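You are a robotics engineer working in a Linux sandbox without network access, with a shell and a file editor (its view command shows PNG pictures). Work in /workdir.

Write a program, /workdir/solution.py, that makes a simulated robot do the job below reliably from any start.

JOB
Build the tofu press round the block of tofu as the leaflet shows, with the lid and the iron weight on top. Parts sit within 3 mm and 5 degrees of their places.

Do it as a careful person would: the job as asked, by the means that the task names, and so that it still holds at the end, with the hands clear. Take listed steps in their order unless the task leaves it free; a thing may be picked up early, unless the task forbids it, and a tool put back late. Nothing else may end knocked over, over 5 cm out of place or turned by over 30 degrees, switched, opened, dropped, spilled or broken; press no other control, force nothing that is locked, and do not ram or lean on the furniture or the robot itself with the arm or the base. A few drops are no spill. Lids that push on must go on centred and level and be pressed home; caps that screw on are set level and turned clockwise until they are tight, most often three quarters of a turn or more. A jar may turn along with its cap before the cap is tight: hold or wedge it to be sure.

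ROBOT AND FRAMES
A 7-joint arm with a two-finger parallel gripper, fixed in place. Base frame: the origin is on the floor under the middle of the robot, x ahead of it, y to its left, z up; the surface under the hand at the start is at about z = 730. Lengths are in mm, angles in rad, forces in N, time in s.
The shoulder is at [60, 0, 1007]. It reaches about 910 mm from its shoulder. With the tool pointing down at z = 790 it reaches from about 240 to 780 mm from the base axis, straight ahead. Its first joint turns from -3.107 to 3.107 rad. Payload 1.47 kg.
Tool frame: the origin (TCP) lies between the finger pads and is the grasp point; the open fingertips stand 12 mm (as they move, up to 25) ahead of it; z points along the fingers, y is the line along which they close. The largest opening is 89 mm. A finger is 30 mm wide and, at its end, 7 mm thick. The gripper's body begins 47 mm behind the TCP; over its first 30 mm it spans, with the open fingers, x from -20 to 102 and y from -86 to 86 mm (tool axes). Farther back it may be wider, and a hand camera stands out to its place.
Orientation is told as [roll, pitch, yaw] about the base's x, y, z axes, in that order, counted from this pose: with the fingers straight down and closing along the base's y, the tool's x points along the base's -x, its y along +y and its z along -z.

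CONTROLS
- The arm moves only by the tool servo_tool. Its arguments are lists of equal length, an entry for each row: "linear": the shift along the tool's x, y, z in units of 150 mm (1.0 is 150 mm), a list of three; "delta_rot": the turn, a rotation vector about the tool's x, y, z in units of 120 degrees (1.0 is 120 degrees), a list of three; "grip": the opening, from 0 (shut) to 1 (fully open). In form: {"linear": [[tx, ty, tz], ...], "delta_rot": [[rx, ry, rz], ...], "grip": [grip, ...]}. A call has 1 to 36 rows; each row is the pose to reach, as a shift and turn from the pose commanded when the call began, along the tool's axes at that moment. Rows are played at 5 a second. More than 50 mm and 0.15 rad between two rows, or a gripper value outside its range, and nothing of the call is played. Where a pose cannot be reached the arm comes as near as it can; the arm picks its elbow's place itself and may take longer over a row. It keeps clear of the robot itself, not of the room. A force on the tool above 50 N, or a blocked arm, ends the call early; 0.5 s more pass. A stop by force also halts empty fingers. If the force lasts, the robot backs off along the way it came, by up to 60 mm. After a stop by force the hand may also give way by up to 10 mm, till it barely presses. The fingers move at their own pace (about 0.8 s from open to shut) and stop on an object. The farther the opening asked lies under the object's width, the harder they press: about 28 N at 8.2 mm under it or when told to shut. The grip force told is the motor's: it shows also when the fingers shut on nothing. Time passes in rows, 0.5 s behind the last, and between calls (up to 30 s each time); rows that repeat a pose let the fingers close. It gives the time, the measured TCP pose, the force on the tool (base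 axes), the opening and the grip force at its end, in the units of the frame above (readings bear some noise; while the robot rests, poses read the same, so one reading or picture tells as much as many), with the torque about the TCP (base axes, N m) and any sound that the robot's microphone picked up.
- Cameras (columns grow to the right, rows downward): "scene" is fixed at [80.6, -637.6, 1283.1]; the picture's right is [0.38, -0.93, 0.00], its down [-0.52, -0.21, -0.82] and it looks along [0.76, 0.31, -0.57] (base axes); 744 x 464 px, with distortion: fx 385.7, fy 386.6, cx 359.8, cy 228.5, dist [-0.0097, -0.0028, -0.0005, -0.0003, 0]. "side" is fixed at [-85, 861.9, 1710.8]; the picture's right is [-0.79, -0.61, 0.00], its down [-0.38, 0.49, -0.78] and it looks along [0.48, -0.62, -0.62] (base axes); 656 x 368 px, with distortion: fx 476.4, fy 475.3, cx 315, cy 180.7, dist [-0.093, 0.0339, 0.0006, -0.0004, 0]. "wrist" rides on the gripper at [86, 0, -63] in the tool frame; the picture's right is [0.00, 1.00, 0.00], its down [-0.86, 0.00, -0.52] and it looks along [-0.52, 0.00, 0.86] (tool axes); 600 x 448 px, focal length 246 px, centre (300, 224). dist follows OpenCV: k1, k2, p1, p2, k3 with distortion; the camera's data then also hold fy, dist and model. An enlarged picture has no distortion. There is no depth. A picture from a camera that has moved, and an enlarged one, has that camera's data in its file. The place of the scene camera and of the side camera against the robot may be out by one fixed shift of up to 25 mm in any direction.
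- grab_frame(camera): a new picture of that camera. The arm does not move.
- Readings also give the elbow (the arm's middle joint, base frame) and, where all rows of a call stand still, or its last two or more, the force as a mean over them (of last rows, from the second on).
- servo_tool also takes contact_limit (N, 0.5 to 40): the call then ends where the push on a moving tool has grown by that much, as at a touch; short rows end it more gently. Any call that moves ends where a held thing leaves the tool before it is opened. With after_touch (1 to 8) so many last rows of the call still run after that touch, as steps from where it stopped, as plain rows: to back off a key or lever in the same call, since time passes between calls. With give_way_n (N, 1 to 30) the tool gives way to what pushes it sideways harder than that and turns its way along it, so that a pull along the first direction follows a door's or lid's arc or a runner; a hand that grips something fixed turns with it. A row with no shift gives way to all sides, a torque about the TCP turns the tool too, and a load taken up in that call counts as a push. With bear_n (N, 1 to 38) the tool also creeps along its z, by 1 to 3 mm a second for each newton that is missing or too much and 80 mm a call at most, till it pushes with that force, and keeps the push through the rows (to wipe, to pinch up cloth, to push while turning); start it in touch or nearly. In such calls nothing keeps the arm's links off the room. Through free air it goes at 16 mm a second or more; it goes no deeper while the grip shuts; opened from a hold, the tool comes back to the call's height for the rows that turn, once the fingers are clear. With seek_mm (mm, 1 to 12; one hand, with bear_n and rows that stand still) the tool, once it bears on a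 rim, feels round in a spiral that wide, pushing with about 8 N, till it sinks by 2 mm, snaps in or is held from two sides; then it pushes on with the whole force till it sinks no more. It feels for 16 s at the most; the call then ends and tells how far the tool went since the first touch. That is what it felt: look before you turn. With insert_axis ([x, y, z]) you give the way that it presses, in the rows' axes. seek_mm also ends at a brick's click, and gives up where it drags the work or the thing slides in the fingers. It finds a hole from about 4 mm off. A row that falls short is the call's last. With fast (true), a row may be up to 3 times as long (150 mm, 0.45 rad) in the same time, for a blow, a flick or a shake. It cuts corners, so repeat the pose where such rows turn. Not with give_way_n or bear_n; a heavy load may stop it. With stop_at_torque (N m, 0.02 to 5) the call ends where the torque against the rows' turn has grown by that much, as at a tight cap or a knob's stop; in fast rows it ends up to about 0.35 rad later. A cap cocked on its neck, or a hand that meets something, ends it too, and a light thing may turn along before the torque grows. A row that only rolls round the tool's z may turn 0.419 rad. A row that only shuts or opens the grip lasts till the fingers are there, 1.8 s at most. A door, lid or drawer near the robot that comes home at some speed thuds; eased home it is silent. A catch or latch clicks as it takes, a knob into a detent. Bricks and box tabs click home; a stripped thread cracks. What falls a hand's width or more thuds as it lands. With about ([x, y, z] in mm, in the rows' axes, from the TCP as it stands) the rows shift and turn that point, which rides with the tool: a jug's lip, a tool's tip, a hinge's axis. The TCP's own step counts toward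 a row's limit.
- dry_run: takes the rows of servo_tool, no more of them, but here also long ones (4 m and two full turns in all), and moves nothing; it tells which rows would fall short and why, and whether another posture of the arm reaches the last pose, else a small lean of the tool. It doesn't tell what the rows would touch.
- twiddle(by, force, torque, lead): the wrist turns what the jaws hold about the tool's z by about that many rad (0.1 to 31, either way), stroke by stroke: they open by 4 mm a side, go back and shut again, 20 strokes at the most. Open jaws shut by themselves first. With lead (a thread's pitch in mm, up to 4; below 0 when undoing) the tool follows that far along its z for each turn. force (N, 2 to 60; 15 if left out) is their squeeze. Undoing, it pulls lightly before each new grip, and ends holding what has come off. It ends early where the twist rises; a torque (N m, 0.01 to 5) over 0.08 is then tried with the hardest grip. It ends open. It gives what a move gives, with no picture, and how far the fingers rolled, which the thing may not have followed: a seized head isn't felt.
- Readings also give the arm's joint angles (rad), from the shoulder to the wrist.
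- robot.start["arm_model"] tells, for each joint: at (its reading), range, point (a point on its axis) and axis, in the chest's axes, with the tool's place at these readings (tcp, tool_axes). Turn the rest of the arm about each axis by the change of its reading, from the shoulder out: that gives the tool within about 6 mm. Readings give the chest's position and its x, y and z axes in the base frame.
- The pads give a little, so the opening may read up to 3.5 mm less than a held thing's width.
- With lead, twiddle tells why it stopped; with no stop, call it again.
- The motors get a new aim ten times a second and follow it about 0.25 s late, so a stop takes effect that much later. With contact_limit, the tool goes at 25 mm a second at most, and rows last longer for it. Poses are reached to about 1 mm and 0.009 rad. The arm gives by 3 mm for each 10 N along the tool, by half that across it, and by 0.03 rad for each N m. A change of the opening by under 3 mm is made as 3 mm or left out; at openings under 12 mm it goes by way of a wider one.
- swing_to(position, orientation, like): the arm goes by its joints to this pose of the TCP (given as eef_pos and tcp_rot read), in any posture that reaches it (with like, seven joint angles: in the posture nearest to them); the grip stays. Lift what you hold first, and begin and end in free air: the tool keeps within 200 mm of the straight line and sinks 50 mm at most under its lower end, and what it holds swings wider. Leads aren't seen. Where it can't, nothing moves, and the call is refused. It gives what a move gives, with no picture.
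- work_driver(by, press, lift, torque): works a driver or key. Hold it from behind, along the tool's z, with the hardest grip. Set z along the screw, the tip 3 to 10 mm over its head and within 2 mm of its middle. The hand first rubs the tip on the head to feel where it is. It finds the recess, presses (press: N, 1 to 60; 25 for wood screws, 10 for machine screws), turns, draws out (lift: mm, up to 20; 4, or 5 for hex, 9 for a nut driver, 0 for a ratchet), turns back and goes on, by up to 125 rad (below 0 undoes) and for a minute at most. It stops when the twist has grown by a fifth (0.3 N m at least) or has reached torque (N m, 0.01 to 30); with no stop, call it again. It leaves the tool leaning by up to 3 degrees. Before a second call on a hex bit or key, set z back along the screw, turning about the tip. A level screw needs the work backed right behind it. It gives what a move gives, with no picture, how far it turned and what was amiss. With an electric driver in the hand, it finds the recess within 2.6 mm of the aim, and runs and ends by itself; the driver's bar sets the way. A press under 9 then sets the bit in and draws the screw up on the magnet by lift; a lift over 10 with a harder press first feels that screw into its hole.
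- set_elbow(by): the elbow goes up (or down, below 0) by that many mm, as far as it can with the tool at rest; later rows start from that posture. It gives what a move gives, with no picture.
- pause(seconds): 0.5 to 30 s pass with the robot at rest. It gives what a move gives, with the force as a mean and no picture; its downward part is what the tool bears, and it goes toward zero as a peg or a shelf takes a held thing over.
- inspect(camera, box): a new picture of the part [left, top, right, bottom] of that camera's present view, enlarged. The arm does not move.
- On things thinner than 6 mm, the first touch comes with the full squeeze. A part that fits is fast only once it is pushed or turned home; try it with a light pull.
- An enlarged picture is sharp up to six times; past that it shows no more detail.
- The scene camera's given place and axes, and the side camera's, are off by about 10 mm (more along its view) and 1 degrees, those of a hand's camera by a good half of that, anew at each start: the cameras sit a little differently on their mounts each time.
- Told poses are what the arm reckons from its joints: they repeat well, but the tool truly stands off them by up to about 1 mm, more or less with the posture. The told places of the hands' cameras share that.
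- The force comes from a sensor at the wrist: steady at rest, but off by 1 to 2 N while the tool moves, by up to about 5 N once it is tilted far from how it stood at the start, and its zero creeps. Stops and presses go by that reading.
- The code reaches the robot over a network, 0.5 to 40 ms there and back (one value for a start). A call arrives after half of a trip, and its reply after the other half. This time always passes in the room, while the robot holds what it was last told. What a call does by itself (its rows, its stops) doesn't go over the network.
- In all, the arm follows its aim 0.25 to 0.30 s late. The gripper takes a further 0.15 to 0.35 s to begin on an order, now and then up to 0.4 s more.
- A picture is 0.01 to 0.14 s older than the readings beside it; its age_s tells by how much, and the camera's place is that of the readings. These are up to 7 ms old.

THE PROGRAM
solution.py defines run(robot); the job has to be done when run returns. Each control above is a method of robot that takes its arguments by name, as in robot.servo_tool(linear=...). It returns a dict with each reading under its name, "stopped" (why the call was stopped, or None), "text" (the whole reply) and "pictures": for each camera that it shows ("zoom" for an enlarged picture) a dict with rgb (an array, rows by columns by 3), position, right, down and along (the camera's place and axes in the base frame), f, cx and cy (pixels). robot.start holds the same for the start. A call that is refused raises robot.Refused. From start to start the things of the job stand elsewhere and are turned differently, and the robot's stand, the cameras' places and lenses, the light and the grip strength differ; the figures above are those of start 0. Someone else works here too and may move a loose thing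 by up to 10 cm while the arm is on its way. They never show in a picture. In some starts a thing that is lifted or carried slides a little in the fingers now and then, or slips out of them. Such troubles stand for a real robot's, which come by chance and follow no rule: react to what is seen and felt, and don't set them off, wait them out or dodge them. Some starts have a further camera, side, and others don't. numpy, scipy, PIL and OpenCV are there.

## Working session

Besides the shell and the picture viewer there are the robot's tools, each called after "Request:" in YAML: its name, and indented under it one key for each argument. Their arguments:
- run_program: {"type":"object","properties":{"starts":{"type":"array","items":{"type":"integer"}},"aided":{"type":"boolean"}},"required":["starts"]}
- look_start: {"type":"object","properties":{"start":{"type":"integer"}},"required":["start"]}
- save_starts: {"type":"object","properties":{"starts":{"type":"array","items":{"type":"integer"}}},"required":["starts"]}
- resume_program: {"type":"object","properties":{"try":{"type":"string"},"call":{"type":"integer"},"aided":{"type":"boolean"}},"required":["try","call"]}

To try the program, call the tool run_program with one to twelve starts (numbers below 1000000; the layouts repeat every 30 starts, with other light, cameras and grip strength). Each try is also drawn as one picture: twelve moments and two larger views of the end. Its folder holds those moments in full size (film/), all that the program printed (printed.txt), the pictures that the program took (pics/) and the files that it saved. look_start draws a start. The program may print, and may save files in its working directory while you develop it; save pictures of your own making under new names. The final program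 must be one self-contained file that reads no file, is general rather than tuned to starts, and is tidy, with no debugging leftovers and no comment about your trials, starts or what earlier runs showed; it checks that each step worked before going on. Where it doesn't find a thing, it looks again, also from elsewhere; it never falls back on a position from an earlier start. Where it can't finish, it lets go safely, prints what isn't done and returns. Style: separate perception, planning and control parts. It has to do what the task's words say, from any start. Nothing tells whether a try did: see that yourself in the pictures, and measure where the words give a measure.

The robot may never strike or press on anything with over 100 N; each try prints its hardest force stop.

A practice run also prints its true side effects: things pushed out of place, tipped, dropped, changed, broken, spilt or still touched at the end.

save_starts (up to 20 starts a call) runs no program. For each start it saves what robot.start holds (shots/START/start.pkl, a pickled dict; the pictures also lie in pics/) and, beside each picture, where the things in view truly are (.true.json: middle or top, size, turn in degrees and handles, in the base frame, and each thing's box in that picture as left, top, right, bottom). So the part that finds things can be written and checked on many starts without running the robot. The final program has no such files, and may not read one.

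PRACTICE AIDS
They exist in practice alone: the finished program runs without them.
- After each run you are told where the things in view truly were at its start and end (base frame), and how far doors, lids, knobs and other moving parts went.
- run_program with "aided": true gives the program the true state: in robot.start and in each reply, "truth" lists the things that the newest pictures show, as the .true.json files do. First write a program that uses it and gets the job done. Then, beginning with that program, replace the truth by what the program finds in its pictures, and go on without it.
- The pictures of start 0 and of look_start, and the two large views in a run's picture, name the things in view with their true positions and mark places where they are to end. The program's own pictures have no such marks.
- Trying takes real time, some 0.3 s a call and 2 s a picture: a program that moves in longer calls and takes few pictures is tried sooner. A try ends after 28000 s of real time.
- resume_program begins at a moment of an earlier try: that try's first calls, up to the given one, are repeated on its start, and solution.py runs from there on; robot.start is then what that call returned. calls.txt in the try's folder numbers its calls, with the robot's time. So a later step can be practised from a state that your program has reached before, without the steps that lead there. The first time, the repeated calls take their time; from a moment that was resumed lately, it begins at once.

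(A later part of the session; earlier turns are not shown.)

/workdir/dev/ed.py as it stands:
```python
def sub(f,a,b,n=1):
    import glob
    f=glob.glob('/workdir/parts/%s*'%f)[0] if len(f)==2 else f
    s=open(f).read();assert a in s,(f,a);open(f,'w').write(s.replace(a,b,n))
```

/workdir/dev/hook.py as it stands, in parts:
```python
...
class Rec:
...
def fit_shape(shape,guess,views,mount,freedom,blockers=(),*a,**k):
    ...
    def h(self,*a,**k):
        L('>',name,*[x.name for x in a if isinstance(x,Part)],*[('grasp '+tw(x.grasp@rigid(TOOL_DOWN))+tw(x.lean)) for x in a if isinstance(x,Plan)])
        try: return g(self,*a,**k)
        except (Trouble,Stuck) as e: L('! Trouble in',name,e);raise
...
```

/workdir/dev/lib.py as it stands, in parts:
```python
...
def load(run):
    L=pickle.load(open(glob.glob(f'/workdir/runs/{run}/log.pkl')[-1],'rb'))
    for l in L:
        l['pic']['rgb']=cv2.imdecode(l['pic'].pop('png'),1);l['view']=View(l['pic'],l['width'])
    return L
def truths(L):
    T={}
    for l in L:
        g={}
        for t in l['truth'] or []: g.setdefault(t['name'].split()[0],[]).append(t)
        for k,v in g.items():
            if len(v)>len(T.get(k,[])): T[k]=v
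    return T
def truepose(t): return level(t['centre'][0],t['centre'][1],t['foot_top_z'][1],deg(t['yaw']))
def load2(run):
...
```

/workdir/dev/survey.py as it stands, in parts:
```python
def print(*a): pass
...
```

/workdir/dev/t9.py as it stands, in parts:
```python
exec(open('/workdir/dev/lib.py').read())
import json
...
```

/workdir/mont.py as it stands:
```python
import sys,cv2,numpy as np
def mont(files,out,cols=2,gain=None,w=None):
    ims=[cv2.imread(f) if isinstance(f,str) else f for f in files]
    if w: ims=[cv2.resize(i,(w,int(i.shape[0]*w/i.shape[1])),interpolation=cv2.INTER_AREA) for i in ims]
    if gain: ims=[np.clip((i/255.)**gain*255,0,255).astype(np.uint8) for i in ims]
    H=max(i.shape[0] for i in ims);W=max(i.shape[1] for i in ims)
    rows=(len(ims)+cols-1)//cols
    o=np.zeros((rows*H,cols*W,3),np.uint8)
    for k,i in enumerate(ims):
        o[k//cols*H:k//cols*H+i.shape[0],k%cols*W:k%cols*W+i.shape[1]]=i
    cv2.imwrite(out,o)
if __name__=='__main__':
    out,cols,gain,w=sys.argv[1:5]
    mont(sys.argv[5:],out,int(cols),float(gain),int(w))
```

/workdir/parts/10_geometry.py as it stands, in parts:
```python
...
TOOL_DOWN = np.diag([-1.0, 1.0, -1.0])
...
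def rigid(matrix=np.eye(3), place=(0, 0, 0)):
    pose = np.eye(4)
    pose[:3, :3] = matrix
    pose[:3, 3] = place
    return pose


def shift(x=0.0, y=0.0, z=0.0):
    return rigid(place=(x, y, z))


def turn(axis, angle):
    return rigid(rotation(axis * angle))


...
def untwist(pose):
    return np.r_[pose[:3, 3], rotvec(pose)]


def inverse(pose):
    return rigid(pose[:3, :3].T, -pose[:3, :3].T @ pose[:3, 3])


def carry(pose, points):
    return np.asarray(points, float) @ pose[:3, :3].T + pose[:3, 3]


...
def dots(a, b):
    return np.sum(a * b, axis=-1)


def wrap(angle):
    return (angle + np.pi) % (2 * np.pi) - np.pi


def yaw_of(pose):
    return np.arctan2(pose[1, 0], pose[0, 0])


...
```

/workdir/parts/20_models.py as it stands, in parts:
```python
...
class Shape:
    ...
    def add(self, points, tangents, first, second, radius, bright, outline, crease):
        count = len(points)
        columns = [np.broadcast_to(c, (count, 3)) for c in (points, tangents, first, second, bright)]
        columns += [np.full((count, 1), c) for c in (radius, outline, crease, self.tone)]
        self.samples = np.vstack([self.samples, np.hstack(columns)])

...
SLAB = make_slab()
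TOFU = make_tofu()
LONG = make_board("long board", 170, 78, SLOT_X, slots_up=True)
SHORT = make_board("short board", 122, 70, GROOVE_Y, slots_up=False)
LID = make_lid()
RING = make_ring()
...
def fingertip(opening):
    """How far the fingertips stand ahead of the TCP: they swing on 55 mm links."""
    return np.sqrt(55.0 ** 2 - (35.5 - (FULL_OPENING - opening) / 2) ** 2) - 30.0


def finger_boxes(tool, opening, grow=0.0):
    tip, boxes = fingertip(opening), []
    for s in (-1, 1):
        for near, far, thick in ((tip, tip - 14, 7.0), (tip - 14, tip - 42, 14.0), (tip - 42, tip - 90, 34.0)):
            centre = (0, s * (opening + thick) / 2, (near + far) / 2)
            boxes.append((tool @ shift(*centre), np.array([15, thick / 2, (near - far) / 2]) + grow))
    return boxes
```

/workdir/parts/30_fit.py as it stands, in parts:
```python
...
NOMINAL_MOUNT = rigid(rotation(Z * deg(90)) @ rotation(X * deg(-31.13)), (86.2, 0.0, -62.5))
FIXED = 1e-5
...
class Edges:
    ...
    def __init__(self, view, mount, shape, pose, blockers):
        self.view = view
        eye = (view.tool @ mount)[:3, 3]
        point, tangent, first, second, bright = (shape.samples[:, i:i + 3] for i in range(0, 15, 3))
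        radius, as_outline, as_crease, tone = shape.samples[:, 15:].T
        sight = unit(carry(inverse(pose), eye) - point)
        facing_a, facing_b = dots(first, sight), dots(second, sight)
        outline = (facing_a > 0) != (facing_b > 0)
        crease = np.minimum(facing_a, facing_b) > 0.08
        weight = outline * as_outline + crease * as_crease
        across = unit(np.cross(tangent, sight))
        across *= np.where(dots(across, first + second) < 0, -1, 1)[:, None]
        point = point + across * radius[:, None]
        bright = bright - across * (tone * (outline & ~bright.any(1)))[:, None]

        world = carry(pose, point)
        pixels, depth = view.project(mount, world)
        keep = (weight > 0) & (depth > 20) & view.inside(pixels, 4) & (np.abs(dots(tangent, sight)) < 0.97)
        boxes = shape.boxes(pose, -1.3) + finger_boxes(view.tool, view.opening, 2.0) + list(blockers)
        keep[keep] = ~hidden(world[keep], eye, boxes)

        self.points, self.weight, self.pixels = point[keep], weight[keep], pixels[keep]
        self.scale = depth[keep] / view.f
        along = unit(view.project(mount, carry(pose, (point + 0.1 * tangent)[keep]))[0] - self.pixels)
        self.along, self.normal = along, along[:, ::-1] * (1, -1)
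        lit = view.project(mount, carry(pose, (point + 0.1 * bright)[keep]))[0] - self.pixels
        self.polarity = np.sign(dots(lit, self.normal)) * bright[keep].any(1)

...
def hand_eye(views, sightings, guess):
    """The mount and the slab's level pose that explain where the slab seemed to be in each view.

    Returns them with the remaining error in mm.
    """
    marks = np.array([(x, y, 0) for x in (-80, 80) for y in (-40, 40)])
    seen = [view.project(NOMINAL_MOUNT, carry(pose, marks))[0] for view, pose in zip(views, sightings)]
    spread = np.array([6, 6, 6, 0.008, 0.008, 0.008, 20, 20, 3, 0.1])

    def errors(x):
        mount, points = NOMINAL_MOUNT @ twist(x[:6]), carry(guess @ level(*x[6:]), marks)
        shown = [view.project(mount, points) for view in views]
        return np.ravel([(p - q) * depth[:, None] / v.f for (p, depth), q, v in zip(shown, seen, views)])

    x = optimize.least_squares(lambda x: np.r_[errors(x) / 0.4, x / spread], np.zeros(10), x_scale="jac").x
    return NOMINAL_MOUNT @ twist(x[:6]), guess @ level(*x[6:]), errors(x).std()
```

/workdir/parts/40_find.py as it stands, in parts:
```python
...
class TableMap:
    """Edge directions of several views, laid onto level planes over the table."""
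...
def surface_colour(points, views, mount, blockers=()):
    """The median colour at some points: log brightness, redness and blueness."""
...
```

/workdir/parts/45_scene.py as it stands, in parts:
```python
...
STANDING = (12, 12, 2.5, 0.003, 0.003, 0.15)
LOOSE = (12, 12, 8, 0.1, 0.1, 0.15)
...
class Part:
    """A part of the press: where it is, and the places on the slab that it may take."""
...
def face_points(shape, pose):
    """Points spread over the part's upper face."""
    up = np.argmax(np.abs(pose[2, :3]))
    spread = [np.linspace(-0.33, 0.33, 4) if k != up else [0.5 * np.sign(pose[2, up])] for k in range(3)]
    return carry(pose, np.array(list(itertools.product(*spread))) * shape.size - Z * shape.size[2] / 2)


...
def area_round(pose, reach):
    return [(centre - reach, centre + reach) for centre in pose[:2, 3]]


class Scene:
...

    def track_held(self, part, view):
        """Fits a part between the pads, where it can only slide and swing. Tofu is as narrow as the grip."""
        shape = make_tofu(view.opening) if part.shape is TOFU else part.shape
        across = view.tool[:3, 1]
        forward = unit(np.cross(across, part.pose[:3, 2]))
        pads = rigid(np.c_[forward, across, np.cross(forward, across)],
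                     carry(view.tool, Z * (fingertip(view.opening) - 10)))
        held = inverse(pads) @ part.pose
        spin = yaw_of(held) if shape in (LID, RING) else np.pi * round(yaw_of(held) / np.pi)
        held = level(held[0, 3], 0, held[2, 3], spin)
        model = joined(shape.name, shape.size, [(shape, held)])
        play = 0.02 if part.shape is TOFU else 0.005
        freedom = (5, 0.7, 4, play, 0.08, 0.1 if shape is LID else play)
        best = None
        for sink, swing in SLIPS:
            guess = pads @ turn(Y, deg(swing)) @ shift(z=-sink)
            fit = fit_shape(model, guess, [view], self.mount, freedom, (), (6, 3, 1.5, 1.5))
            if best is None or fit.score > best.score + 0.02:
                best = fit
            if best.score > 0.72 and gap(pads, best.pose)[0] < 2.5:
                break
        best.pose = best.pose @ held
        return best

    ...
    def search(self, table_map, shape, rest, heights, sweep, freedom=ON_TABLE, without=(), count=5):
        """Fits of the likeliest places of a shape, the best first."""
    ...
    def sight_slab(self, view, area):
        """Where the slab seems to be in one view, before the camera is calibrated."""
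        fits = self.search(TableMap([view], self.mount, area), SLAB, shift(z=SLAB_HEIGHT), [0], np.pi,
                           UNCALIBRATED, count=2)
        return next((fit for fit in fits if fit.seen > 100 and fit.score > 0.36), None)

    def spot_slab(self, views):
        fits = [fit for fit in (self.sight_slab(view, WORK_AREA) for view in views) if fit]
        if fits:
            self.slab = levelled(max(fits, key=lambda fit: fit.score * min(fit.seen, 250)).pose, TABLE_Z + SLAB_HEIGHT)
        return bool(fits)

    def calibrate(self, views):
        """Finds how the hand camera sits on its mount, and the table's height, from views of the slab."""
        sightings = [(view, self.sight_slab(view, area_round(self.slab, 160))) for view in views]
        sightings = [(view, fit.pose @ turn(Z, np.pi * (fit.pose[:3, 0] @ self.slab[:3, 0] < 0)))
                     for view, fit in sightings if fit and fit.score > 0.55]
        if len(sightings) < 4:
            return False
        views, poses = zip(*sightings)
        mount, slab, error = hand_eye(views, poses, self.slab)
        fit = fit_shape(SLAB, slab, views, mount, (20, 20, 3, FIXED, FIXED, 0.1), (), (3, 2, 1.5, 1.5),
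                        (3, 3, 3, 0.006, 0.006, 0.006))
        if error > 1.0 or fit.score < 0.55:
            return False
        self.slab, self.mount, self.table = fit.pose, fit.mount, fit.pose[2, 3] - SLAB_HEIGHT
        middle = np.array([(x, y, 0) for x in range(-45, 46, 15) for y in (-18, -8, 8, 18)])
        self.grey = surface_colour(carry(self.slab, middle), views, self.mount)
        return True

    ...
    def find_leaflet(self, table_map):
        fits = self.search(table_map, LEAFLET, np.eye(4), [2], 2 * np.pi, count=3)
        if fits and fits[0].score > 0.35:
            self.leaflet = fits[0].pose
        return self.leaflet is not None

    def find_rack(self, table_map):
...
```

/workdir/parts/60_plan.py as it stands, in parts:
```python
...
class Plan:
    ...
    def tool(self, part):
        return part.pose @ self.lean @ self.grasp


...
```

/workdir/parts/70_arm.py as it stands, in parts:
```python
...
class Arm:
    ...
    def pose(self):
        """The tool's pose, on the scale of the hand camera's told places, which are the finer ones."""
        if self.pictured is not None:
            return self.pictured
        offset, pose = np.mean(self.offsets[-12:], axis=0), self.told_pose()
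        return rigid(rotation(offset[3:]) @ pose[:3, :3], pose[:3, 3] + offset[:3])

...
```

View /workdir/pics/sf.png

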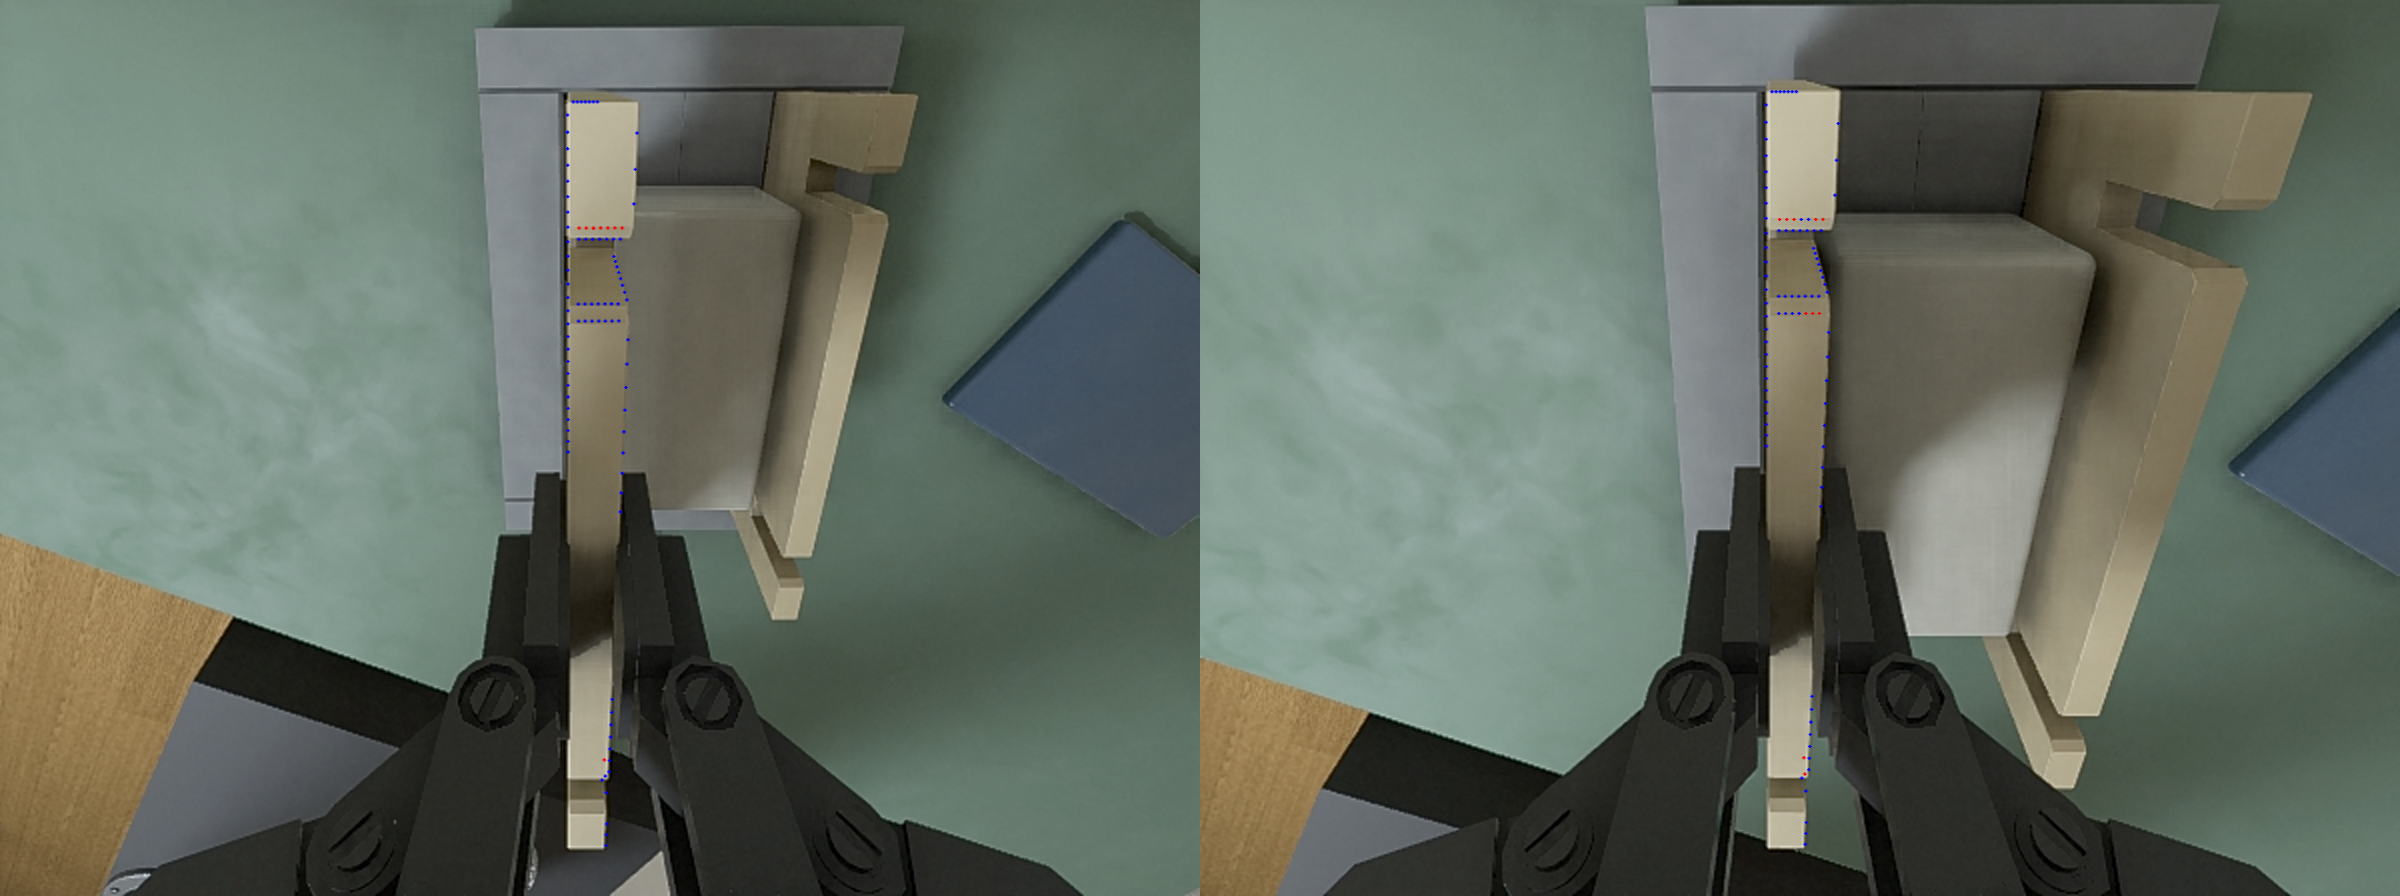

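```bash
cd /workdir && cat > /tmp/e4.py <<'E'
exec(open('/workdir/dev/ed.py').read())
sub('30','''        facing_a, facing_b = dots(first, sight), dots(second, sight)
        outline = (facing_a > 0) != (facing_b > 0)
        crease = np.minimum(facing_a, facing_b) > 0.08
        weight = outline * as_outline + crease * as_crease
''','''        shows_first, shows_second = dots(first, sight) > 0.07, dots(second, sight) > 0.07
        outline = shows_first != shows_second
        weight = outline * as_outline + (shows_first & shows_second) * as_crease
''')
sub('20','''    tip, boxes = fingertip(opening), []
    for s in (-1, 1):
        for near, far, thick in ((tip, tip - 14, 7.0), (tip - 14, tip - 42, 14.0), (tip - 42, tip - 90, 34.0)):
            centre = (0, s * (opening + thick) / 2, (near + far) / 2)
            boxes.append((tool @ shift(*centre), np.array([15, thick / 2, (near - far) / 2]) + grow))
''','''    """The fingers as boxes, which grow everywhere but at the pads."""
    tip, boxes = fingertip(opening), []
    for s in (-1, 1):
        for near, far, inner, outer in ((0, 14, 0, 7), (14, 42, 0, 14), (42, 90, 4, 34)):
            centre = (0, s * (opening + inner + outer + grow) / 2, tip - (near + far) / 2)
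            half = (15 + grow, (outer - inner + grow) / 2, (far - near) / 2 + grow)
            boxes.append((tool @ shift(*centre), np.array(half)))
''')
sub('30',"spread = np.array([6, 6, 6, 0.008, 0.008, 0.008, 20, 20, 3, 0.1])","spread = np.array([6, 6, 6, 0.008, 0.008, 0.008, 20, 20, 0.5, 0.1])")
E
python3 /tmp/e4.py; cat > dev/t13.py <<'E'
exec(open('/workdir/dev/lib.py').read())
k=np.array([1,1,1,57.3,57.3,57.3])
for r in sys.argv[1:]:
    P,F=load2(r);S=[l['view'] for l in P[:6]];C=[l['view'] for l in P[6:11]];t=truepose(truths(P[:11])['grooved'][0])
    sc=Scene();sc.spot_slab(S);g=sc.slab
    sg=[(v,sc.sight_slab(v,area_round(g,160))) for v in C];poses=[f.pose@turn(Z,np.pi*(f.pose[:3,0]@g[:3,0]<0)) for v,f in sg]
    M,sl,err=hand_eye(C,poses,g)
    d=lambda P:np.r_[(P-t)[:3,3],np.degrees(wrap(2*(yaw_of(P)-yaw_of(t))))/2].round(1)
    H=[f for f in F if f['who']=='track_held' and 'board' in f['name']];seen=set();H=[f for f in H if f['views'][0] not in seen and not seen.add(f['views'][0])][:8]
    def rep(n,M,sl):
        res=[]
        for f in H[:3]:
            q=fit_shape(f['shape'],f['guess'],f['V'],M,(5,2,4,.005,.08,.02),(),(6,3,1.5,1.5));res.append(untwist(inverse(f['guess'])@q.pose)*k)
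        print(r,n,(untwist(inverse(NOMINAL_MOUNT)@M)*k).round(2),d(sl),'held',np.mean(res,0).round(2) if res else '')
    rep('he %.2f'%err,M,sl)
    for n,V in(('C',C),('C+S',C+S)):
        f=fit_shape(SLAB,sl,V,M,(20,20,.3,FIXED,FIXED,.1),(),(3,2,1.5,1.5),(3,3,3,.006,.006,.006));rep(n,f.mount,f.pose)
E
python3 dev/t13.py 022_start0 022_start11 022_start14 022_start6
```

```text
022_start0 he 0.13 [-1.99  2.02 -2.16  0.1   0.04 -0.13] [-0.6  0.7 -0.4  0.2] held [-0.42 -0.28  0.5  -0.03  0.2   0.13]
022_start0 C [-2.31  2.25 -1.98  0.17  0.16 -0.29] [-0.6  0.7 -0.6  0.4] held [-0.21 -0.29  0.33 -0.03  0.23  0.33]
022_start0 C+S [-1.91  1.87 -2.21  0.08 -0.01  0.03] [-0.7  0.7 -0.5  0.1] held [-0.51 -0.39  0.45 -0.02  0.14 -0.03]
022_start11 he 0.12 [ 5.67 -2.48 -3.81 -0.1  -0.19 -0.13] [ 0.5 -0.3 -0.4 -0. ] held [ 0.61  0.04 -0.02  0.07  0.27 -0.39]
022_start11 C [ 5.4  -2.85 -3.84 -0.16 -0.09 -0.28] [ 0.5 -0.3 -0.5  0.1] held [ 0.36  0.06 -0.07  0.06  0.23 -0.21]
022_start11 C+S [ 5.75 -2.22 -3.63 -0.03 -0.17 -0.28] [ 0.5 -0.2 -0.6  0.1] held [ 0.83  0.26 -0.15  0.06  0.34 -0.25]
022_start14 he 0.29 [-5.3  -5.36 -6.7   0.35  0.05  0.29] [ 1.3 -0.  -0.8 -0.8] held [ 0.3  -1.03  0.71  0.1  -0.19 -0.2 ]
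022_start14 C [-5.69 -5.36 -5.96  0.42  0.04  0.53] [ 1.3  0.1 -1.4 -1.1] held [ 0.58 -1.62 -0.    0.12 -0.09 -0.41]
022_start14 C+S [-5.35 -5.35 -6.02  0.41  0.11 -0.11] [ 1.2  0.1 -1.4 -0.4] held [ 0.55 -0.67  0.07  0.07 -0.13  0.17]
022_start6 he 0.16 [ 9.43 -1.93  3.29  0.07 -0.04  0.13] [-0.5 -0.  -0.5 -0.1] held 
022_start6 C [10.19 -2.08  3.25  0.03 -0.2   0.12] [-0.5 -0.  -0.6 -0.2] held 
022_start6 C+S [ 9.92 -1.82  3.38  0.1  -0.13  0.07] [-0.5  0.  -0.6 -0.1] held 
```

```bash
cd /workdir && cat > dev/t14.py <<'E'
exec(open('/workdir/dev/lib.py').read())
k=np.array([1,1,1,57.3,57.3,57.3])
SH={s.name:s for s in (TOFU,LONG,SHORT,LID,RING)}
for r in sys.argv[1:]:
    P,F=load2(r);S=[l['view'] for l in P[:6]];C=[l['view'] for l in P[6:11]]
    sc=Scene();sc.spot_slab(S);sc.survey=S;assert sc.calibrate(C)
    seen=set();last=None;cnt=0
    for f in F:
        if f['who']=='track' and len(f['V'])==1: last=f;first=True
        if f['who']!='track_held' or f['views'][0] in seen: continue
        seen.add(f['views'][0]);v=f['V'][0];sh=SH[f['name']];p=Part(sh,[])
        tr=[t for t in P[f['views'][0]]['truth'] if f['name'].split()[0] in t['name'] and 'plate' not in t['name']]
        if not tr: continue
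        t=min(tr,key=lambda t:np.linalg.norm(np.array(t['centre'])-v.tool[:3,3]))
        if first:
            cnt+=1
            if cnt>8: break
            R=f['guess'][:3,:3] if sh not in(LID,RING) else last['pose'][:3,:3];c=np.array(t['centre'])
            g=inverse(v.tool)@rigid(R,c+R[:,2]*(-23 if sh is LID else sh.size[2]/2));first=False;print(r,sh.name)
        p.pose=v.tool@g;q=sc.track_held(p,v);h=rigid(TOOL_DOWN)@inverse(v.tool)@q.pose
        c=carry(q.pose,-Z*(-23 if sh is LID else sh.size[2]/2))
        print('   sc %.2f n %.0f'%(q.score,q.seen),(untwist(h if h[0,0]>0 else h@turn(Z,np.pi))*k).round(2),'vs true',(v.tool[:3,:3].T@(c-t['centre'])).round(1))
E
cat > /tmp/e5.py <<'E'
exec(open('/workdir/dev/ed.py').read())
sub('45','''        fit = fit_shape(SLAB, slab, views, mount, (20, 20, 3, FIXED, FIXED, 0.1), (), (3, 2, 1.5, 1.5),
                        (3, 3, 3, 0.006, 0.006, 0.006))
        if error > 1.0 or fit.score < 0.55:''','''        fit = fit_shape(SLAB, slab, [*views, *self.survey], mount, (20, 20, 0.2, FIXED, FIXED, 0.1), (),
                        (3, 2, 1.5, 1.5), (3, 3, 3, 0.006, 0.006, 0.006))
        if error > 1.0 or fit.score < 0.3:''')
E
python3 /tmp/e5.py; python3 dev/t14.py 022_start11 022_start14 | head -90
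```

```text
022_start11 tofu
   sc 0.76 n 80 [-0.    0.32 11.95 -0.13  0.33  0.05] vs true [ 0.3 -0.4  1.9]
   sc 0.82 n 80 [ 0.11  0.34 11.8  -0.15  0.42  0.13] vs true [0.  0.1 1.9]
   sc 0.87 n 80 [ 0.05  0.34 11.81 -0.39  0.35  0.03] vs true [ 0.1 -0.5  2. ]
022_start11 long board
   sc 0.86 n 98 [ 1.3  -0.   -7.94  0.09  0.33 -0.07] vs true [-0.9  0.3  1.9]
   sc 0.82 n 107 [ 1.55  0.36 -8.14  0.06  0.19 -0.25] vs true [ 0.3 -0.3  1.5]
   sc 0.81 n 107 [ 1.53  0.4  -8.1   0.08  0.21 -0.24] vs true [0.7 0.5 1.3]
   sc 0.85 n 107 [ 0.99  0.32 -7.25  0.04  0.7  -0.2 ] vs true [1.7 0.3 1.2]
   sc 0.85 n 107 [ 0.88  0.28 -6.88  0.05  0.98 -0.28] vs true [ 0.9 -0.   0.8]
   sc 0.79 n 107 [ 1.6   0.34 -7.99  0.07  0.33 -0.33] vs true [ 0.1 -0.1  1.4]
   sc 0.81 n 107 [ 1.56  0.36 -7.97  0.08  0.35 -0.28] vs true [0.5 0.1 1.5]
   sc 0.85 n 107 [ 1.09  0.32 -7.2   0.04  0.77 -0.2 ] vs true [ 0.6 -0.3  0.6]
022_start11 long board
   sc 0.69 n 103 [-0.79 -0.   -5.5   0.05  0.39 -0.12] vs true [ 0.1 -0.5  0.5]
   sc 0.79 n 98 [ 0.32 -0.02 -5.99  0.01  0.43 -0.11] vs true [-0.7  0.5  1.1]
   sc 0.78 n 97 [ 0.36 -0.03 -6.13  0.04  0.31 -0.07] vs true [-0.9  0.4  1.5]
   sc 0.72 n 107 [-0.83  0.11 -4.76  0.02  0.94 -0.18] vs true [ 0.6 -0.   0.2]
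   sc 0.74 n 106 [-0.97  0.08 -5.87  0.06  0.08 -0.05] vs true [-0.1  0.3  1.8]
022_start11 short board
   sc 0.88 n 85 [ 0.65 -0.05 -6.62  0.23  0.09 -0.  ] vs true [-1.   0.1  2.5]
   sc 0.80 n 88 [ 0.75  0.07 -8.84 -0.06  0.37 -0.09] vs true [-0.4  0.1  1.5]
   sc 0.83 n 93 [ 0.76  0.13 -8.84  0.05  0.33 -0.17] vs true [0.  1.6 1.3]
022_start11 short board
   sc 0.91 n 82 [-0.14 -0.06 -7.14  0.19 -0.18 -0.04] vs true [-1.1  0.4  1.7]
   sc 0.77 n 80 [ -0.01   0.03 -11.8    0.05  -0.08  -0.1 ] vs true [-0.6  0.9  2.3]
   sc 0.73 n 86 [-1.32  0.5  -7.66 -0.19 -0.79 -0.04] vs true [ 1.1  0.9 -2.1]
   sc 0.85 n 80 [  0.07  -0.03 -11.94  -0.02  -0.19  -0.08] vs true [-0.8  0.3  1.9]
022_start11 lid
   sc 0.88 n 85 [ -0.12   0.01 -50.65  -0.08  -0.05 -89.77] vs true [0.7 0.2 2.2]
   sc 0.81 n 81 [  0.01  -0.05 -50.97  -0.15  -0.15 -89.84] vs true [-0.7  1.1  2.6]
   sc 0.83 n 82 [ -0.3   -0.22 -50.53  -0.19  -0.42 -89.92] vs true [-0.1  0.7  1.6]
022_start11 ring weight
   sc 0.88 n 58 [ 0.27  0.04 -3.22 -0.03  0.02 29.97] vs true [-0.8  0.1  2.3]
   sc 0.84 n 58 [ 0.34  0.05 -3.29 -0.06 -0.14 29.96] vs true [-0.8  0.8  1.9]
   sc 0.85 n 58 [ 0.28  0.04 -3.24 -0.07 -0.2  29.97] vs true [-1.   1.   2.2]
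   sc 0.84 n 58 [ 0.26  0.03 -3.25 -0.08 -0.25 29.97] vs true [-0.8  0.8  2.3]
   sc 0.86 n 58 [ 0.24  0.04 -3.21 -0.08 -0.21 29.96] vs true [-1.3  0.9  1.9]
022_start14 tofu
   sc 0.89 n 85 [ 0.3  -0.11 12.29 -0.41  0.31  0.34] vs true [0.6 0.2 1.8]
   sc 0.95 n 81 [ 0.16 -0.24 12.29 -0.54  0.25  0.13] vs true [0.2 0.6 2.1]
   sc 0.96 n 81 [ 0.21 -0.19 12.3  -0.52  0.29  0.16] vs true [-0.1 -0.   2.5]
022_start14 long board
   sc 0.83 n 107 [ 1.58 -0.71 -7.61  0.09 -0.13  0.19] vs true [-1.7  0.1  2.9]
   sc 0.90 n 107 [ 1.76 -0.63 -7.92  0.07 -0.2   0.14] vs true [-0.5  0.4  2.6]
   sc 0.90 n 107 [ 1.56 -0.6  -7.62  0.06 -0.01  0.17] vs true [-0.3  0.2  2.4]
   sc 0.92 n 114 [ 1.61 -0.55 -7.62  0.01  0.1   0.23] vs true [-0.2 -0.3  2.4]
   sc 0.89 n 114 [ 1.55 -0.6  -7.55  0.    0.11  0.2 ] vs true [-0.2 -0.2  2.2]
   sc 0.89 n 114 [ 1.58 -0.62 -7.56  0.02  0.15  0.18] vs true [-0.1  0.1  2.1]
   sc 0.91 n 114 [ 1.55 -0.55 -7.55 -0.03  0.15  0.21] vs true [-0.1  0.   2.2]
   sc 0.91 n 114 [ 1.61 -0.54 -7.6  -0.01  0.17  0.24] vs true [-0.2 -0.3  3. ]
   sc 0.89 n 114 [ 1.65 -0.61 -7.65  0.01  0.19  0.14] vs true [-0.5 -0.2  2.6]
   sc 0.90 n 114 [ 1.61 -0.6  -7.6   0.    0.16  0.18] vs true [0.2 0.2 2.2]
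   sc 0.91 n 114 [ 1.61 -0.55 -7.61 -0.02  0.17  0.2 ] vs true [-0.4  0.2  2.7]
   sc 0.91 n 114 [ 1.65 -0.56 -7.41 -0.05  0.56  0.2 ] vs true [-0.1  0.8  1.9]
   sc 0.89 n 114 [ 1.7  -0.61 -7.36 -0.01  0.56  0.15] vs true [0.3 0.1 2.3]
   sc 0.89 n 113 [ 1.66 -0.61 -7.42  0.01  0.57  0.15] vs true [-0.6  0.   2.8]
   sc 0.92 n 113 [ 1.84 -0.53 -7.66 -0.02  0.47  0.2 ] vs true [-0.8  0.3  3. ]
   sc 0.91 n 113 [ 1.79 -0.54 -7.35 -0.    0.98  0.25] vs true [-0.3 -0.2  2.3]
   sc 0.88 n 113 [ 1.95 -0.59 -7.58 -0.01  0.9   0.17] vs true [-0.6  0.4  2.6]
022_start14 long board
   sc 0.86 n 107 [ 0.19 -0.68 -6.34  0.06  0.2   0.19] vs true [-1.7 -0.   2.7]
   sc 0.89 n 107 [ 0.24 -0.66 -6.37  0.04  0.17  0.17] vs true [0.  0.3 1.9]
   sc 0.91 n 107 [ 0.2  -0.63 -6.25  0.04  0.3   0.17] vs true [0.2 0.1 2.6]
   sc 0.91 n 107 [ 0.33 -0.56 -6.46 -0.03  0.31  0.22] vs true [-0.6  0.4  2.8]
   sc 0.87 n 107 [ 0.3  -0.67 -6.34  0.01  0.24  0.16] vs true [-0.3 -0.   2.9]
   sc 0.89 n 107 [ 0.34 -0.61 -6.42  0.05  0.22  0.14] vs true [-1.3  0.3  2.2]
   sc 0.90 n 107 [ 0.23 -0.56 -6.29  0.05  0.29  0.17] vs true [-0.2  0.1  2.3]
   sc 0.91 n 107 [ 0.24 -0.57 -6.33  0.03  0.49  0.24] vs true [-0.6  0.4  2.3]
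   sc 0.86 n 107 [ 0.32 -0.65 -6.29  0.03  0.29  0.15] vs true [-0.8  0.2  2.4]
   sc 0.89 n 107 [ 0.32 -0.61 -6.42  0.03  0.47  0.19] vs true [-0.3  0.1  2.2]
   sc 0.90 n 107 [ 0.44 -0.54 -6.67  0.02  0.15  0.16] vs true [-0.5 -0.2  2.7]
   sc 0.91 n 107 [ 0.3  -0.56 -6.34  0.    0.54  0.26] vs true [-0.2 -0.3  2.4]
   sc 0.88 n 107 [ 0.38 -0.63 -6.46  0.02  0.48  0.17] vs true [ 0.1 -0.   2.6]
   sc 0.87 n 107 [ 0.43 -0.59 -6.63  0.04  0.38  0.15] vs true [-0.4 -0.4  3.1]
   sc 0.90 n 107 [ 0.35 -0.54 -6.4   0.03  0.34  0.18] vs true [-0.3  0.2  2.1]
022_start14 long board
   sc 0.86 n 112 [-0.42 -0.65 -6.1   0.06 -4.98  0.21] vs true [-1.8  0.   2.2]
   sc 0.90 n 112 [-0.22 -0.56 -6.34  0.06 -5.08  0.19] vs true [-0.1  0.4  2.7]
   sc 0.89 n 112 [-0.18 -0.57 -6.55  0.06 -5.19  0.18] vs true [-0.9  0.6  2.9]
   sc 0.92 n 112 [-0.26 -0.6  -6.22  0.03 -4.95  0.2 ] vs true [-0.7  0.5  2.7]
022_start14 short board
   sc 0.91 n 99 [-0.06 -0.73 -5.91  0.1   0.15  0.11] vs true [-1.9  0.1  2.4]
   sc 0.85 n 101 [ 0.11 -0.65 -5.79  0.08  0.4   0.12] vs true [-0.1 -1.   2.8]
   sc 0.84 n 99 [-0.2  -0.67 -5.66  0.09  0.3   0.15] vs true [ 0.3 -0.6  2.4]
   sc 0.89 n 101 [ 0.11 -0.62 -5.75  0.13  0.37  0.13] vs true [ 0.9 -0.9  2.3]
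   sc 0.94 n 99 [-0.17 -0.51 -5.72 -0.15 -0.08  0.23] vs true [ 0.6 -1.1  2.4]
   sc 0.76 n 99 [-0.93 -0.68 -4.62 -0.15  0.52  0.26] vs true [ 1.1 -1.2  1.6]
   sc 0.93 n 98 [-0.26 -0.58 -5.83 -0.12 -0.22  0.26] vs true [-1.7 -0.7  2.5]
   sc 0.93 n 98 [-0.27 -0.59 -5.83 -0.11 -0.21  0.25] vs true [-1.6 -0.3  2.8]
```

```bash
cd /workdir && cat > /tmp/a.py <<'E'
exec(open('/workdir/dev/lib.py').read())
for r in ['022_start0','022_start11','022_start14']:
    P,F=load2(r);S=[l['view'] for l in P[:6]];C=[l['view'] for l in P[6:11]]
    sc=Scene();sc.spot_slab(S);sc.survey=S;assert sc.calibrate(C)
    V=[(v,SLAB,[]) for v in S+C]+[(f['V'][0],f['shape'],f['blockers']) for f in F if f['who']=='track_press'][:12]
    o=[]
    for v,sh,b in V:
        f=fit_shape(sh,sc.slab,[v],sc.mount,(5,5,5,.001,.001,.02),b,(3,2,1.5,1.5))
        if f.seen>60:o.append('%.0f/%.0f:%.1f'%((v.tool@sc.mount)[2,3]-756,v.f,f.pose[2,3]-756))
    print(r,*o)
print({k:v for k,v in P[7]['pic'].items() if k!='rgb'},{k:v for k,v in P[0]['pic'].items() if k!='rgb'})
E
python3 /tmp/a.py; cat runs/022_start14/pics/*zoom*.json | head -c 900; ls runs/022_start14/pics | head -12
```

```text
022_start0 409/246:0.2 409/246:0.1 410/246:1.1 410/246:0.3 219/465:-0.8 231/382:-0.4 281/465:-0.3 220/463:-0.1 265/391:-0.5 174/375:-0.5 149/339:-0.5 172/375:-1.5 235/467:-1.7 210/430:-1.7 154/348:-1.2 209/429:-1.4
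022_start11 408/246:0.2 408/246:-0.1 409/246:1.6 409/246:1.2 408/246:1.7 216/463:-0.3 231/375:-0.6 280/450:-0.9 216/463:-1.1 267/389:-0.4 170/375:-0.7 144/339:-1.0 169/372:-1.4 237/479:-1.2 212/444:-2.0 211/442:-2.0 155/359:-2.2 236/479:-1.2 212/444:-2.1 155/359:-2.0 208/439:-1.4
022_start14 408/246:-0.9 409/246:-1.7 409/246:-0.6 409/246:-2.7 409/246:-0.3 215/481:-1.1 232/424:-1.4 280/413:-1.3 215/477:-1.6 269/424:-1.0 169/382:-1.6 144/350:-2.0 111/299:-1.7 168/385:-2.1 236/488:-2.7 210/452:-2.5 156/372:-2.5 235/488:-2.3 210/452:-2.2 154/370:-2.6 236/490:-2.3 211/453:-2.8
{'position': array([517.5,  69. , 984.6]), 'right': array([-0.764, -0.645, -0.001]), 'down': array([-0.602,  0.713,  0.36 ]), 'along': array([-0.232,  0.276, -0.933]), 'f': 423.7, 'cx': 283.6, 'cy': 365.3, 'age_s': 0.114} {'position': array([ 540. , -116.5, 1162. ]), 'right': array([-1.   ,  0.002, -0.002]), 'down': array([0.   , 0.854, 0.521]), 'along': array([ 0.002,  0.521, -0.854]), 'f': 245.9, 'cx': 300.0, 'cy': 224.0, 'age_s': 0.107}
{"position": [500.9, -104.1, 972.5], "right": [-1.0, -0.0042, -0.0003], "down": [-0.0026, 0.5567, 0.8307], "along": [-0.0033, 0.8307, -0.5567], "f": 481.1, "cx": 310.8, "cy": 430.4, "age_s": 0.102}{"position": [517.5, 69.0, 984.6], "right": [-0.7641, -0.645, -0.0006], "down": [-0.602, 0.7127, 0.3601], "along": [-0.2319, 0.2756, -0.9329], "f": 423.7, "cx": 283.6, "cy": 365.3, "age_s": 0.114}{"position": [584.0, 89.2, 1033.6], "right": [-0.0044, -1.0, -0.0001], "down": [-0.8574, 0.0038, 0.5147], "along": [-0.5147, 0.0023, -0.8574], "f": 412.6, "cx": 322.7, "cy": 375.9, "age_s": 0.092}{"position": [500.2, 283.5, 971.6], "right": [1.0, 0.0006, -0.0025], "down": [0.0023, -0.557, 0.8305], "along": [-0.0009, -0.8305, -0.557], "f": 476.9, "cx": 307.8, "cy": 428.6, "age_s": 0.1}{"position":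 [500.3, 28.9, 1019.2], "right": [1.0, 0.0034, 0.0018], "down": [0.0034, -0.9996, 0.0268], "along": [0.0019,000_scene.json
000_scene.png
000_side.json
000_side.png
000_wrist.json
000_wrist.png
005_wrist.json
005_wrist.png
009_wrist.json
009_wrist.png
014_wrist.json
014_wrist.png
```

```bash
cd /workdir && sed -n '113,119p' runs/022_start0/calls.txt | cut -c1-100; cat > solution.py <<'E'
import numpy as np
def run(robot):
    def mv(dz,g,n,**k):
        r=robot.servo_tool(linear=[[0,0,dz*(i+1)/n/150] for i in range(n)],delta_rot=[[0,0,0]]*n,grip=[g]*n,**k)
        print(r['time_s'],r['eef_pos'][2],r['width'],r['ft_force'][2],(r['stopped'] or '')[:45]);return r
    board=robot.start['width']<60
    mv(27 if board else 9,robot.start['width']/88.8,3);mv(0,0,2)
    r=mv(-112,0,10)
    if r['width']>5:
        r=robot.pause(seconds=1);r=robot.grab_frame(camera='wrist')
        print([(t['name'],t['centre']) for t in r['truth'] if t['centre'][2]>790])
E
```

```text
113 182.0 s pause
114 182.0 s inspect
115 185.1 s servo_tool
116 186.6 s servo_tool
117 188.4 s servo_tool
118 190.0 s servo_tool
119 192.7 s servo_tool
```

Request:
resume_program:
  try: "022_start0"
  call: 115
  aided: true

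```text
start 0: the program ran to its end; ended at 189 s after 3 calls; force stops 0; side effects: none; picture: runs/023_start0/film.png
truly, at the start (base frame, mm): grooved stone slab middle [660.0, 30.0, 743.0], turned 66.0 degrees; firm tofu block middle [387.0, 31.0, 754.0], turned -17.0 degrees; long mould board middle [658.0, 294.0, 777.0], turned -121.0 degrees; short mould board middle [569.0, 347.0, 773.0], turned -121.0 degrees; long mould board middle [703.0, 268.0, 777.0], turned -121.0 degrees; short mould board middle [613.0, 320.0, 773.0], turned -121.0 degrees; pressing lid middle [682.0, -251.0, 765.0], turned -84.0 degrees; iron ring weight middle [601.0, -315.0, 745.0], turned 179.0 degrees; blue tofu plate middle [555.0, -190.0, 734.0], turned -90.0 degrees
truly, at the end (base frame, mm): grooved stone slab middle [660.0, 30.0, 743.0], turned 66.0 degrees; firm tofu block middle [660.0, 30.0, 780.0], turned 66.0 degrees; long mould board middle [694.0, 16.0, 787.0], turned -114.0 degrees; short mould board middle [568.0, 347.0, 773.0], turned -121.0 degrees; long mould board middle [702.0, 267.0, 777.0], turned -121.0 degrees; short mould board middle [613.0, 320.0, 773.0], turned -121.0 degrees; pressing lid middle [682.0, -251.0, 765.0], turned -84.0 degrees; iron ring weight middle [601.0, -315.0, 745.0], turned 179.0 degrees; board holder middle [636.0, 307.0, 740.0], turned -121.0 degrees; leaflet middle [926.0, -17.0, 863.0], turned -90.0 degrees
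186.2 793.3 36.0 -0.2 
187.8 793.3 9.2 -0.3 
189.4 859.6 0.0 -0.7 stopped in row 6: the held thing left the too
```

```bash
cd /workdir && cat > dev/t15.py <<'E'
exec(open('/workdir/dev/lib.py').read())
runs=[r[5:] for r in sorted(glob.glob('runs/00[45]_*'))]+['015_start2','022_start6','022_start11','022_start14']+sys.argv[1:]
for r in runs:
    if r<'006':
        L=load(r);S=[l['view'] for l in L if l['tag']=='survey'];C=[l['view'] for l in L if l['tag']=='slab'][-4:];T=truths(L)
    else:
        L,F=load2(r);S=[l['view'] for l in L[:6]];C=[l['view'] for l in L[6:11 if r>'016' else 10]];T=truths(L[:10])
    sc=Scene();sc.spot_slab(S);sc.survey=S
    if not sc.calibrate(C): print(r,'nocal');continue
    tm=TableMap(S,sc.mount);sc.find_leaflet(tm);sc.find_rack(tm);o=r[4:]
    for p,key in((sc.tofu,'firm'),(sc.lid,'pressing'),(sc.ring,'iron')):
        sh=p.shape;fits=sc.search(tm,sh,shift(z=sh.size[2]+4*(sh is TOFU)),[0],0 if sh is RING else np.pi,LOOSE if sh is TOFU else STANDING,[p],count=8)
        good=[f for f in fits if np.hypot(*(f.pose[:2,3]-T[key][0]['centre'][:2]))<12];bad=[f for f in fits if f not in good]
        def c(f):
            col=surface_colour(face_points(sh,f.pose),S,sc.mount,sc.boxes([p]));return '%.2f/%3.0f %s'%(f.score,f.seen,None if col is None else ' '.join('%5.2f'%x for x in col-sc.grey))
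        o+=' | %s %s x %s'%(key[0],c(good[0]) if good else 'MISSED',c(bad[0]) if bad and bad[0].score>.4 else '')
        if good:p.pose=good[0].pose
    print(o)
E
python3 dev/t15.py
```

```text
start17 | f 0.79/284  0.50  0.04 -0.08 x 0.74/113  0.03  0.00 -0.01 | p 0.54/381 -0.02  0.17 -0.33 x  | i 0.71/198 -1.73  0.06 -0.09 x 
start8 | f 0.88/232  0.04  0.08 -0.16 x 0.47/199 -0.03  0.00 -0.00 | p 0.73/395  0.50  0.12 -0.24 x  | i 0.76/178 -1.74  0.08 -0.12 x 
start0 | f 0.59/274  0.71 -0.08  0.13 x 0.50/115 -0.49 -0.00 -0.01 | p 0.62/265 -0.44  0.19 -0.47 x  | i 0.70/154 -1.88  0.00 -0.04 x 
start1 | f 0.78/256  0.26  0.05 -0.10 x 0.67/206  0.16  0.01  0.00 | p 0.65/426 -0.22  0.17 -0.33 x 0.42/ 48 None | i 0.61/244 -1.45  0.01 -0.02 x 
start10 | f 0.82/352 -0.14  0.03 -0.08 x 0.52/192 -0.71 -0.00 -0.00 | p 0.54/384 -0.26  0.15 -0.30 x  | i 0.72/257 -1.72  0.05 -0.08 x 
start12 | f 0.65/303  0.18  0.05 -0.12 x 0.42/201 -0.14  0.01 -0.01 | p 0.59/348 -0.12  0.16 -0.32 x  | i 0.65/264 -1.54  0.02 -0.04 x 
start13 | f 0.92/250 -0.16  0.06 -0.14 x 0.67/128 -0.54  0.00 -0.01 | p 0.67/387 -0.31  0.15 -0.33 x  | i 0.77/198 -1.99 -0.06  0.10 x 
start18 | f 0.85/311  0.08  0.07 -0.14 x 0.75/150  0.05  0.00 -0.00 | p 0.62/445  0.07  0.16 -0.32 x  | i 0.59/254 -1.55  0.05 -0.14 x 
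start3 | f 0.84/355  0.04  0.04 -0.10 x 0.77/110 -0.48  0.00 -0.00 | p 0.65/289 -0.24  0.15 -0.33 x  | i 0.68/185 -1.33 -0.04  0.08 x 
start4 | f 0.82/322  0.10  0.03 -0.07 x 0.57/283 -0.44  0.01 -0.01 | p 0.66/391 -0.20  0.15 -0.31 x 0.43/ 48 None | i 0.81/199 -1.80  0.04 -0.00 x 
start5 | f 0.91/255  0.05  0.05 -0.13 x 0.92/ 95 -0.15  0.00 -0.01 | p 0.68/402  0.02  0.15 -0.32 x 0.52/ 67 -0.73  0.08 -0.19 | i 0.74/134 -1.40  0.02 -0.02 x 
start7 | f 0.79/323  0.56  0.05 -0.08 x 0.46/199  0.15  0.00  0.00 | p 0.63/352  0.25  0.14 -0.29 x 0.47/ 36 None | i 0.75/198 -1.51  0.03 -0.06 x 
start2 | f 0.79/310 -0.17  0.07 -0.15 x 0.42/124 -0.16  0.00 -0.00 | p 0.64/351 -0.12  0.16 -0.32 x  | i 0.68/235 -1.47  0.00 -0.01 x 
start6 | f 0.80/269 -0.23  0.10 -0.23 x 0.50/132 -0.71  0.05 -0.14 | p 0.55/352 -0.45  0.21 -0.46 x 0.47/112 None | i 0.65/210 -1.87 -0.02 -0.03 x 
start11 | f 0.78/338  0.17  0.07 -0.15 x 0.51/228  0.08  0.00 -0.00 | p 0.67/427  0.19  0.15 -0.31 x  | i 0.66/245 -1.39 -0.01 -0.09 x 
start14 | f 0.83/332  0.11  0.06 -0.14 x 0.42/195 -0.03  0.00 -0.00 | p 0.62/389  0.11  0.15 -0.31 x  | i 0.70/244 -1.66  0.04 -0.06 x 
```

```bash
cd /workdir && ./lg 022_start11 "^> take tofu" 16 | cut -c1-170; ./lg 022_start14 "^> take tofu" 12 | tail -6| cut -c1-170; cat runs/021_start1/solution.py; cat runs/021_start1/printed.txt | cut -c1-200 | head -30
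```

```text
> take tofu grasp (0.00 0.00 -12.42 | 0.00 0.00 0.00)(0.00 0.00 0.00 | 0.00 0.00 0.00)
   #37 r27  t78.1 pos [ 524.5 -190.8  897.3] F [ 0.2 -0.1  0.7] w 88.8 gf 0.0   err (0.52 -0.30 -0.39 | 0.18 0.02 0.00)
   #38 r4  t79.5 pos [ 510.7 -213.6  894.1] F [-0.4  0.   0.3] w 88.8 gf 0.1   err (0.11 0.44 -0.53 | -0.24 0.02 0.20)
  fit53 track tofu sc 0.98 n 77 [511.68 -213.81 785.22] yaw 94.40 tilt 0.21 d (-0.54 0.09 -0.50 | 0.25 0.17 -0.11) true [511.0, -214.0, 763.0] 94.0 top 787.0
   #41 r5  t82.4 pos [ 511.7 -213.7  823.1] F [-0.1 -0.1  0.3] w 88.8 gf 0.1   err (0.08 -0.41 -0.02 | 0.01 -0.16 -0.02)
  fit54 track tofu sc 0.97 n 92 [511.69 -213.97 785.20] yaw 94.34 tilt 0.09 d (-0.16 0.01 -0.02 | -0.19 -0.07 -0.05) true [511.0, -214.0, 763.0] 94.0 top 787.0
   #44 r13 cl3.0 t86.8 pos [ 510.9 -213.5  772.6] F [ 0.  -0.2  0.3] w 88.8 gf 0.0   err (-0.30 0.21 0.45 | -0.18 -0.09 -0.07)
   #45 r2  t89.1 pos [ 511.3 -213.6  773.3] F [-0.3 -0.4  0.2] w 52.4 gf 5.9 stopped in row 2: the held thing left the tool  err (-0.10 -0.23 -0.36 | -0.14 -0.07 -0.05)
   #46 r2  t90.0 pos [ 511.2 -213.6  773.4] F [ 0.3 -0.5  0.7] w 51.6 gf 2.6   err (-0.01 0.10 -0.10 | 0.00 0.00 0.00)
   #47 r2  t92.2 pos [ 511.2 -213.4  773.2] F [-0.8 -0.3  2. ] w 52.0 gf 10.7 stopped in row 2: the held thing left the tool  err (-0.21 0.08 0.10 | -0.11 -0.06 -0.06)
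   #48 r2  t93.2 pos [ 511.3 -213.4  773.6] F [0.7 0.1 0.9] w 48.4 gf 4.3   err (0.01 -0.10 -0.40 | 0.00 0.00 0.00)
   #49 r10  t95.8 pos [ 511.5 -213.2  883.4] F [ 0.1 -0.3 -3.1] w 48.4 gf 2.8   err (-0.18 -0.32 0.13 | 0.00 0.00 0.00)
   TRUTH firm tofu block [511.0, -213.0, 873.0] 95.0 tilt 0
  fit55 track_held tofu sc 0.81 n 67 [511.61 -213.32 870.49] yaw 94.58 tilt 0.31 d (-0.23 0.05 0.15 | -0.01 0.12 0.11) true [511.0, -213.0, 873.0] 95.0 top 897.0
> put tofu
   #52 r14  t100.4 pos [625.7  92.5 861.2] F [-0.3  0.  -2.8] w 48.4 gf 3.2   err (-0.12 0.04 0.52 | -0.07 -0.10 0.24)
   #44 r2  t86.9 pos [ 554.2 -172.8  772.3] F [ 0.2 -0.5  1.2] w 51.9 gf 2.3   err (0.86 0.74 -0.62 | -0.20 0.08 -0.01)
   #45 r2  t88.3 pos [ 554.1 -172.4  772.4] F [ 0.9 -1.5  2.6] w 48.7 gf 5.1   err (0.52 0.49 -0.72 | -0.20 0.08 -0.01)
   #46 r10  t90.8 pos [ 554.2 -172.1  881.9] F [-0.1  0.2 -3.2] w 48.4 gf 5.0   err (0.41 0.19 0.31 | -0.20 0.08 -0.01)
   TRUTH firm tofu block [554.0, -171.0, 872.0] -39.0 tilt 0
  fit55 track_held tofu sc 0.92 n 66 [555.08 -170.89 869.45] yaw 140.15 tilt 0.64 d (0.01 -1.28 0.38 | -0.12 0.44 -0.25) true [554.0, -171.0, 872.0] -39.0 top 896.0
> put tofu
def run(robot):
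    out=[]
    def g(o,y=0,n=2): return robot.servo_tool(linear=[[0,y/150,0]]*n,delta_rot=[[0,0,0]]*n,grip=[o/88.8]*n)
    for name,pre,W in(('C',60,47.5),('B',88,47.5),('D',60,50.5),('A',88,50.5)):
        for y in(1.5,-1.5,0,0,2.5,-2.5):
            t0=g(pre,y)['time_s'];r=g(W);s='%s y%.1f dt %.1f %s'%(name,y,r['time_s']-t0,'STOP' if r['stopped'] else '')
            for i in range(3):
                s+=' | %.1f %.1f'%(r['width'],r['grasp_force']);r=robot.pause(seconds=.5)
            out.append(s+str(r['ft_force']));g(64)
    open('log.txt','w').write('\n'.join(out))
```

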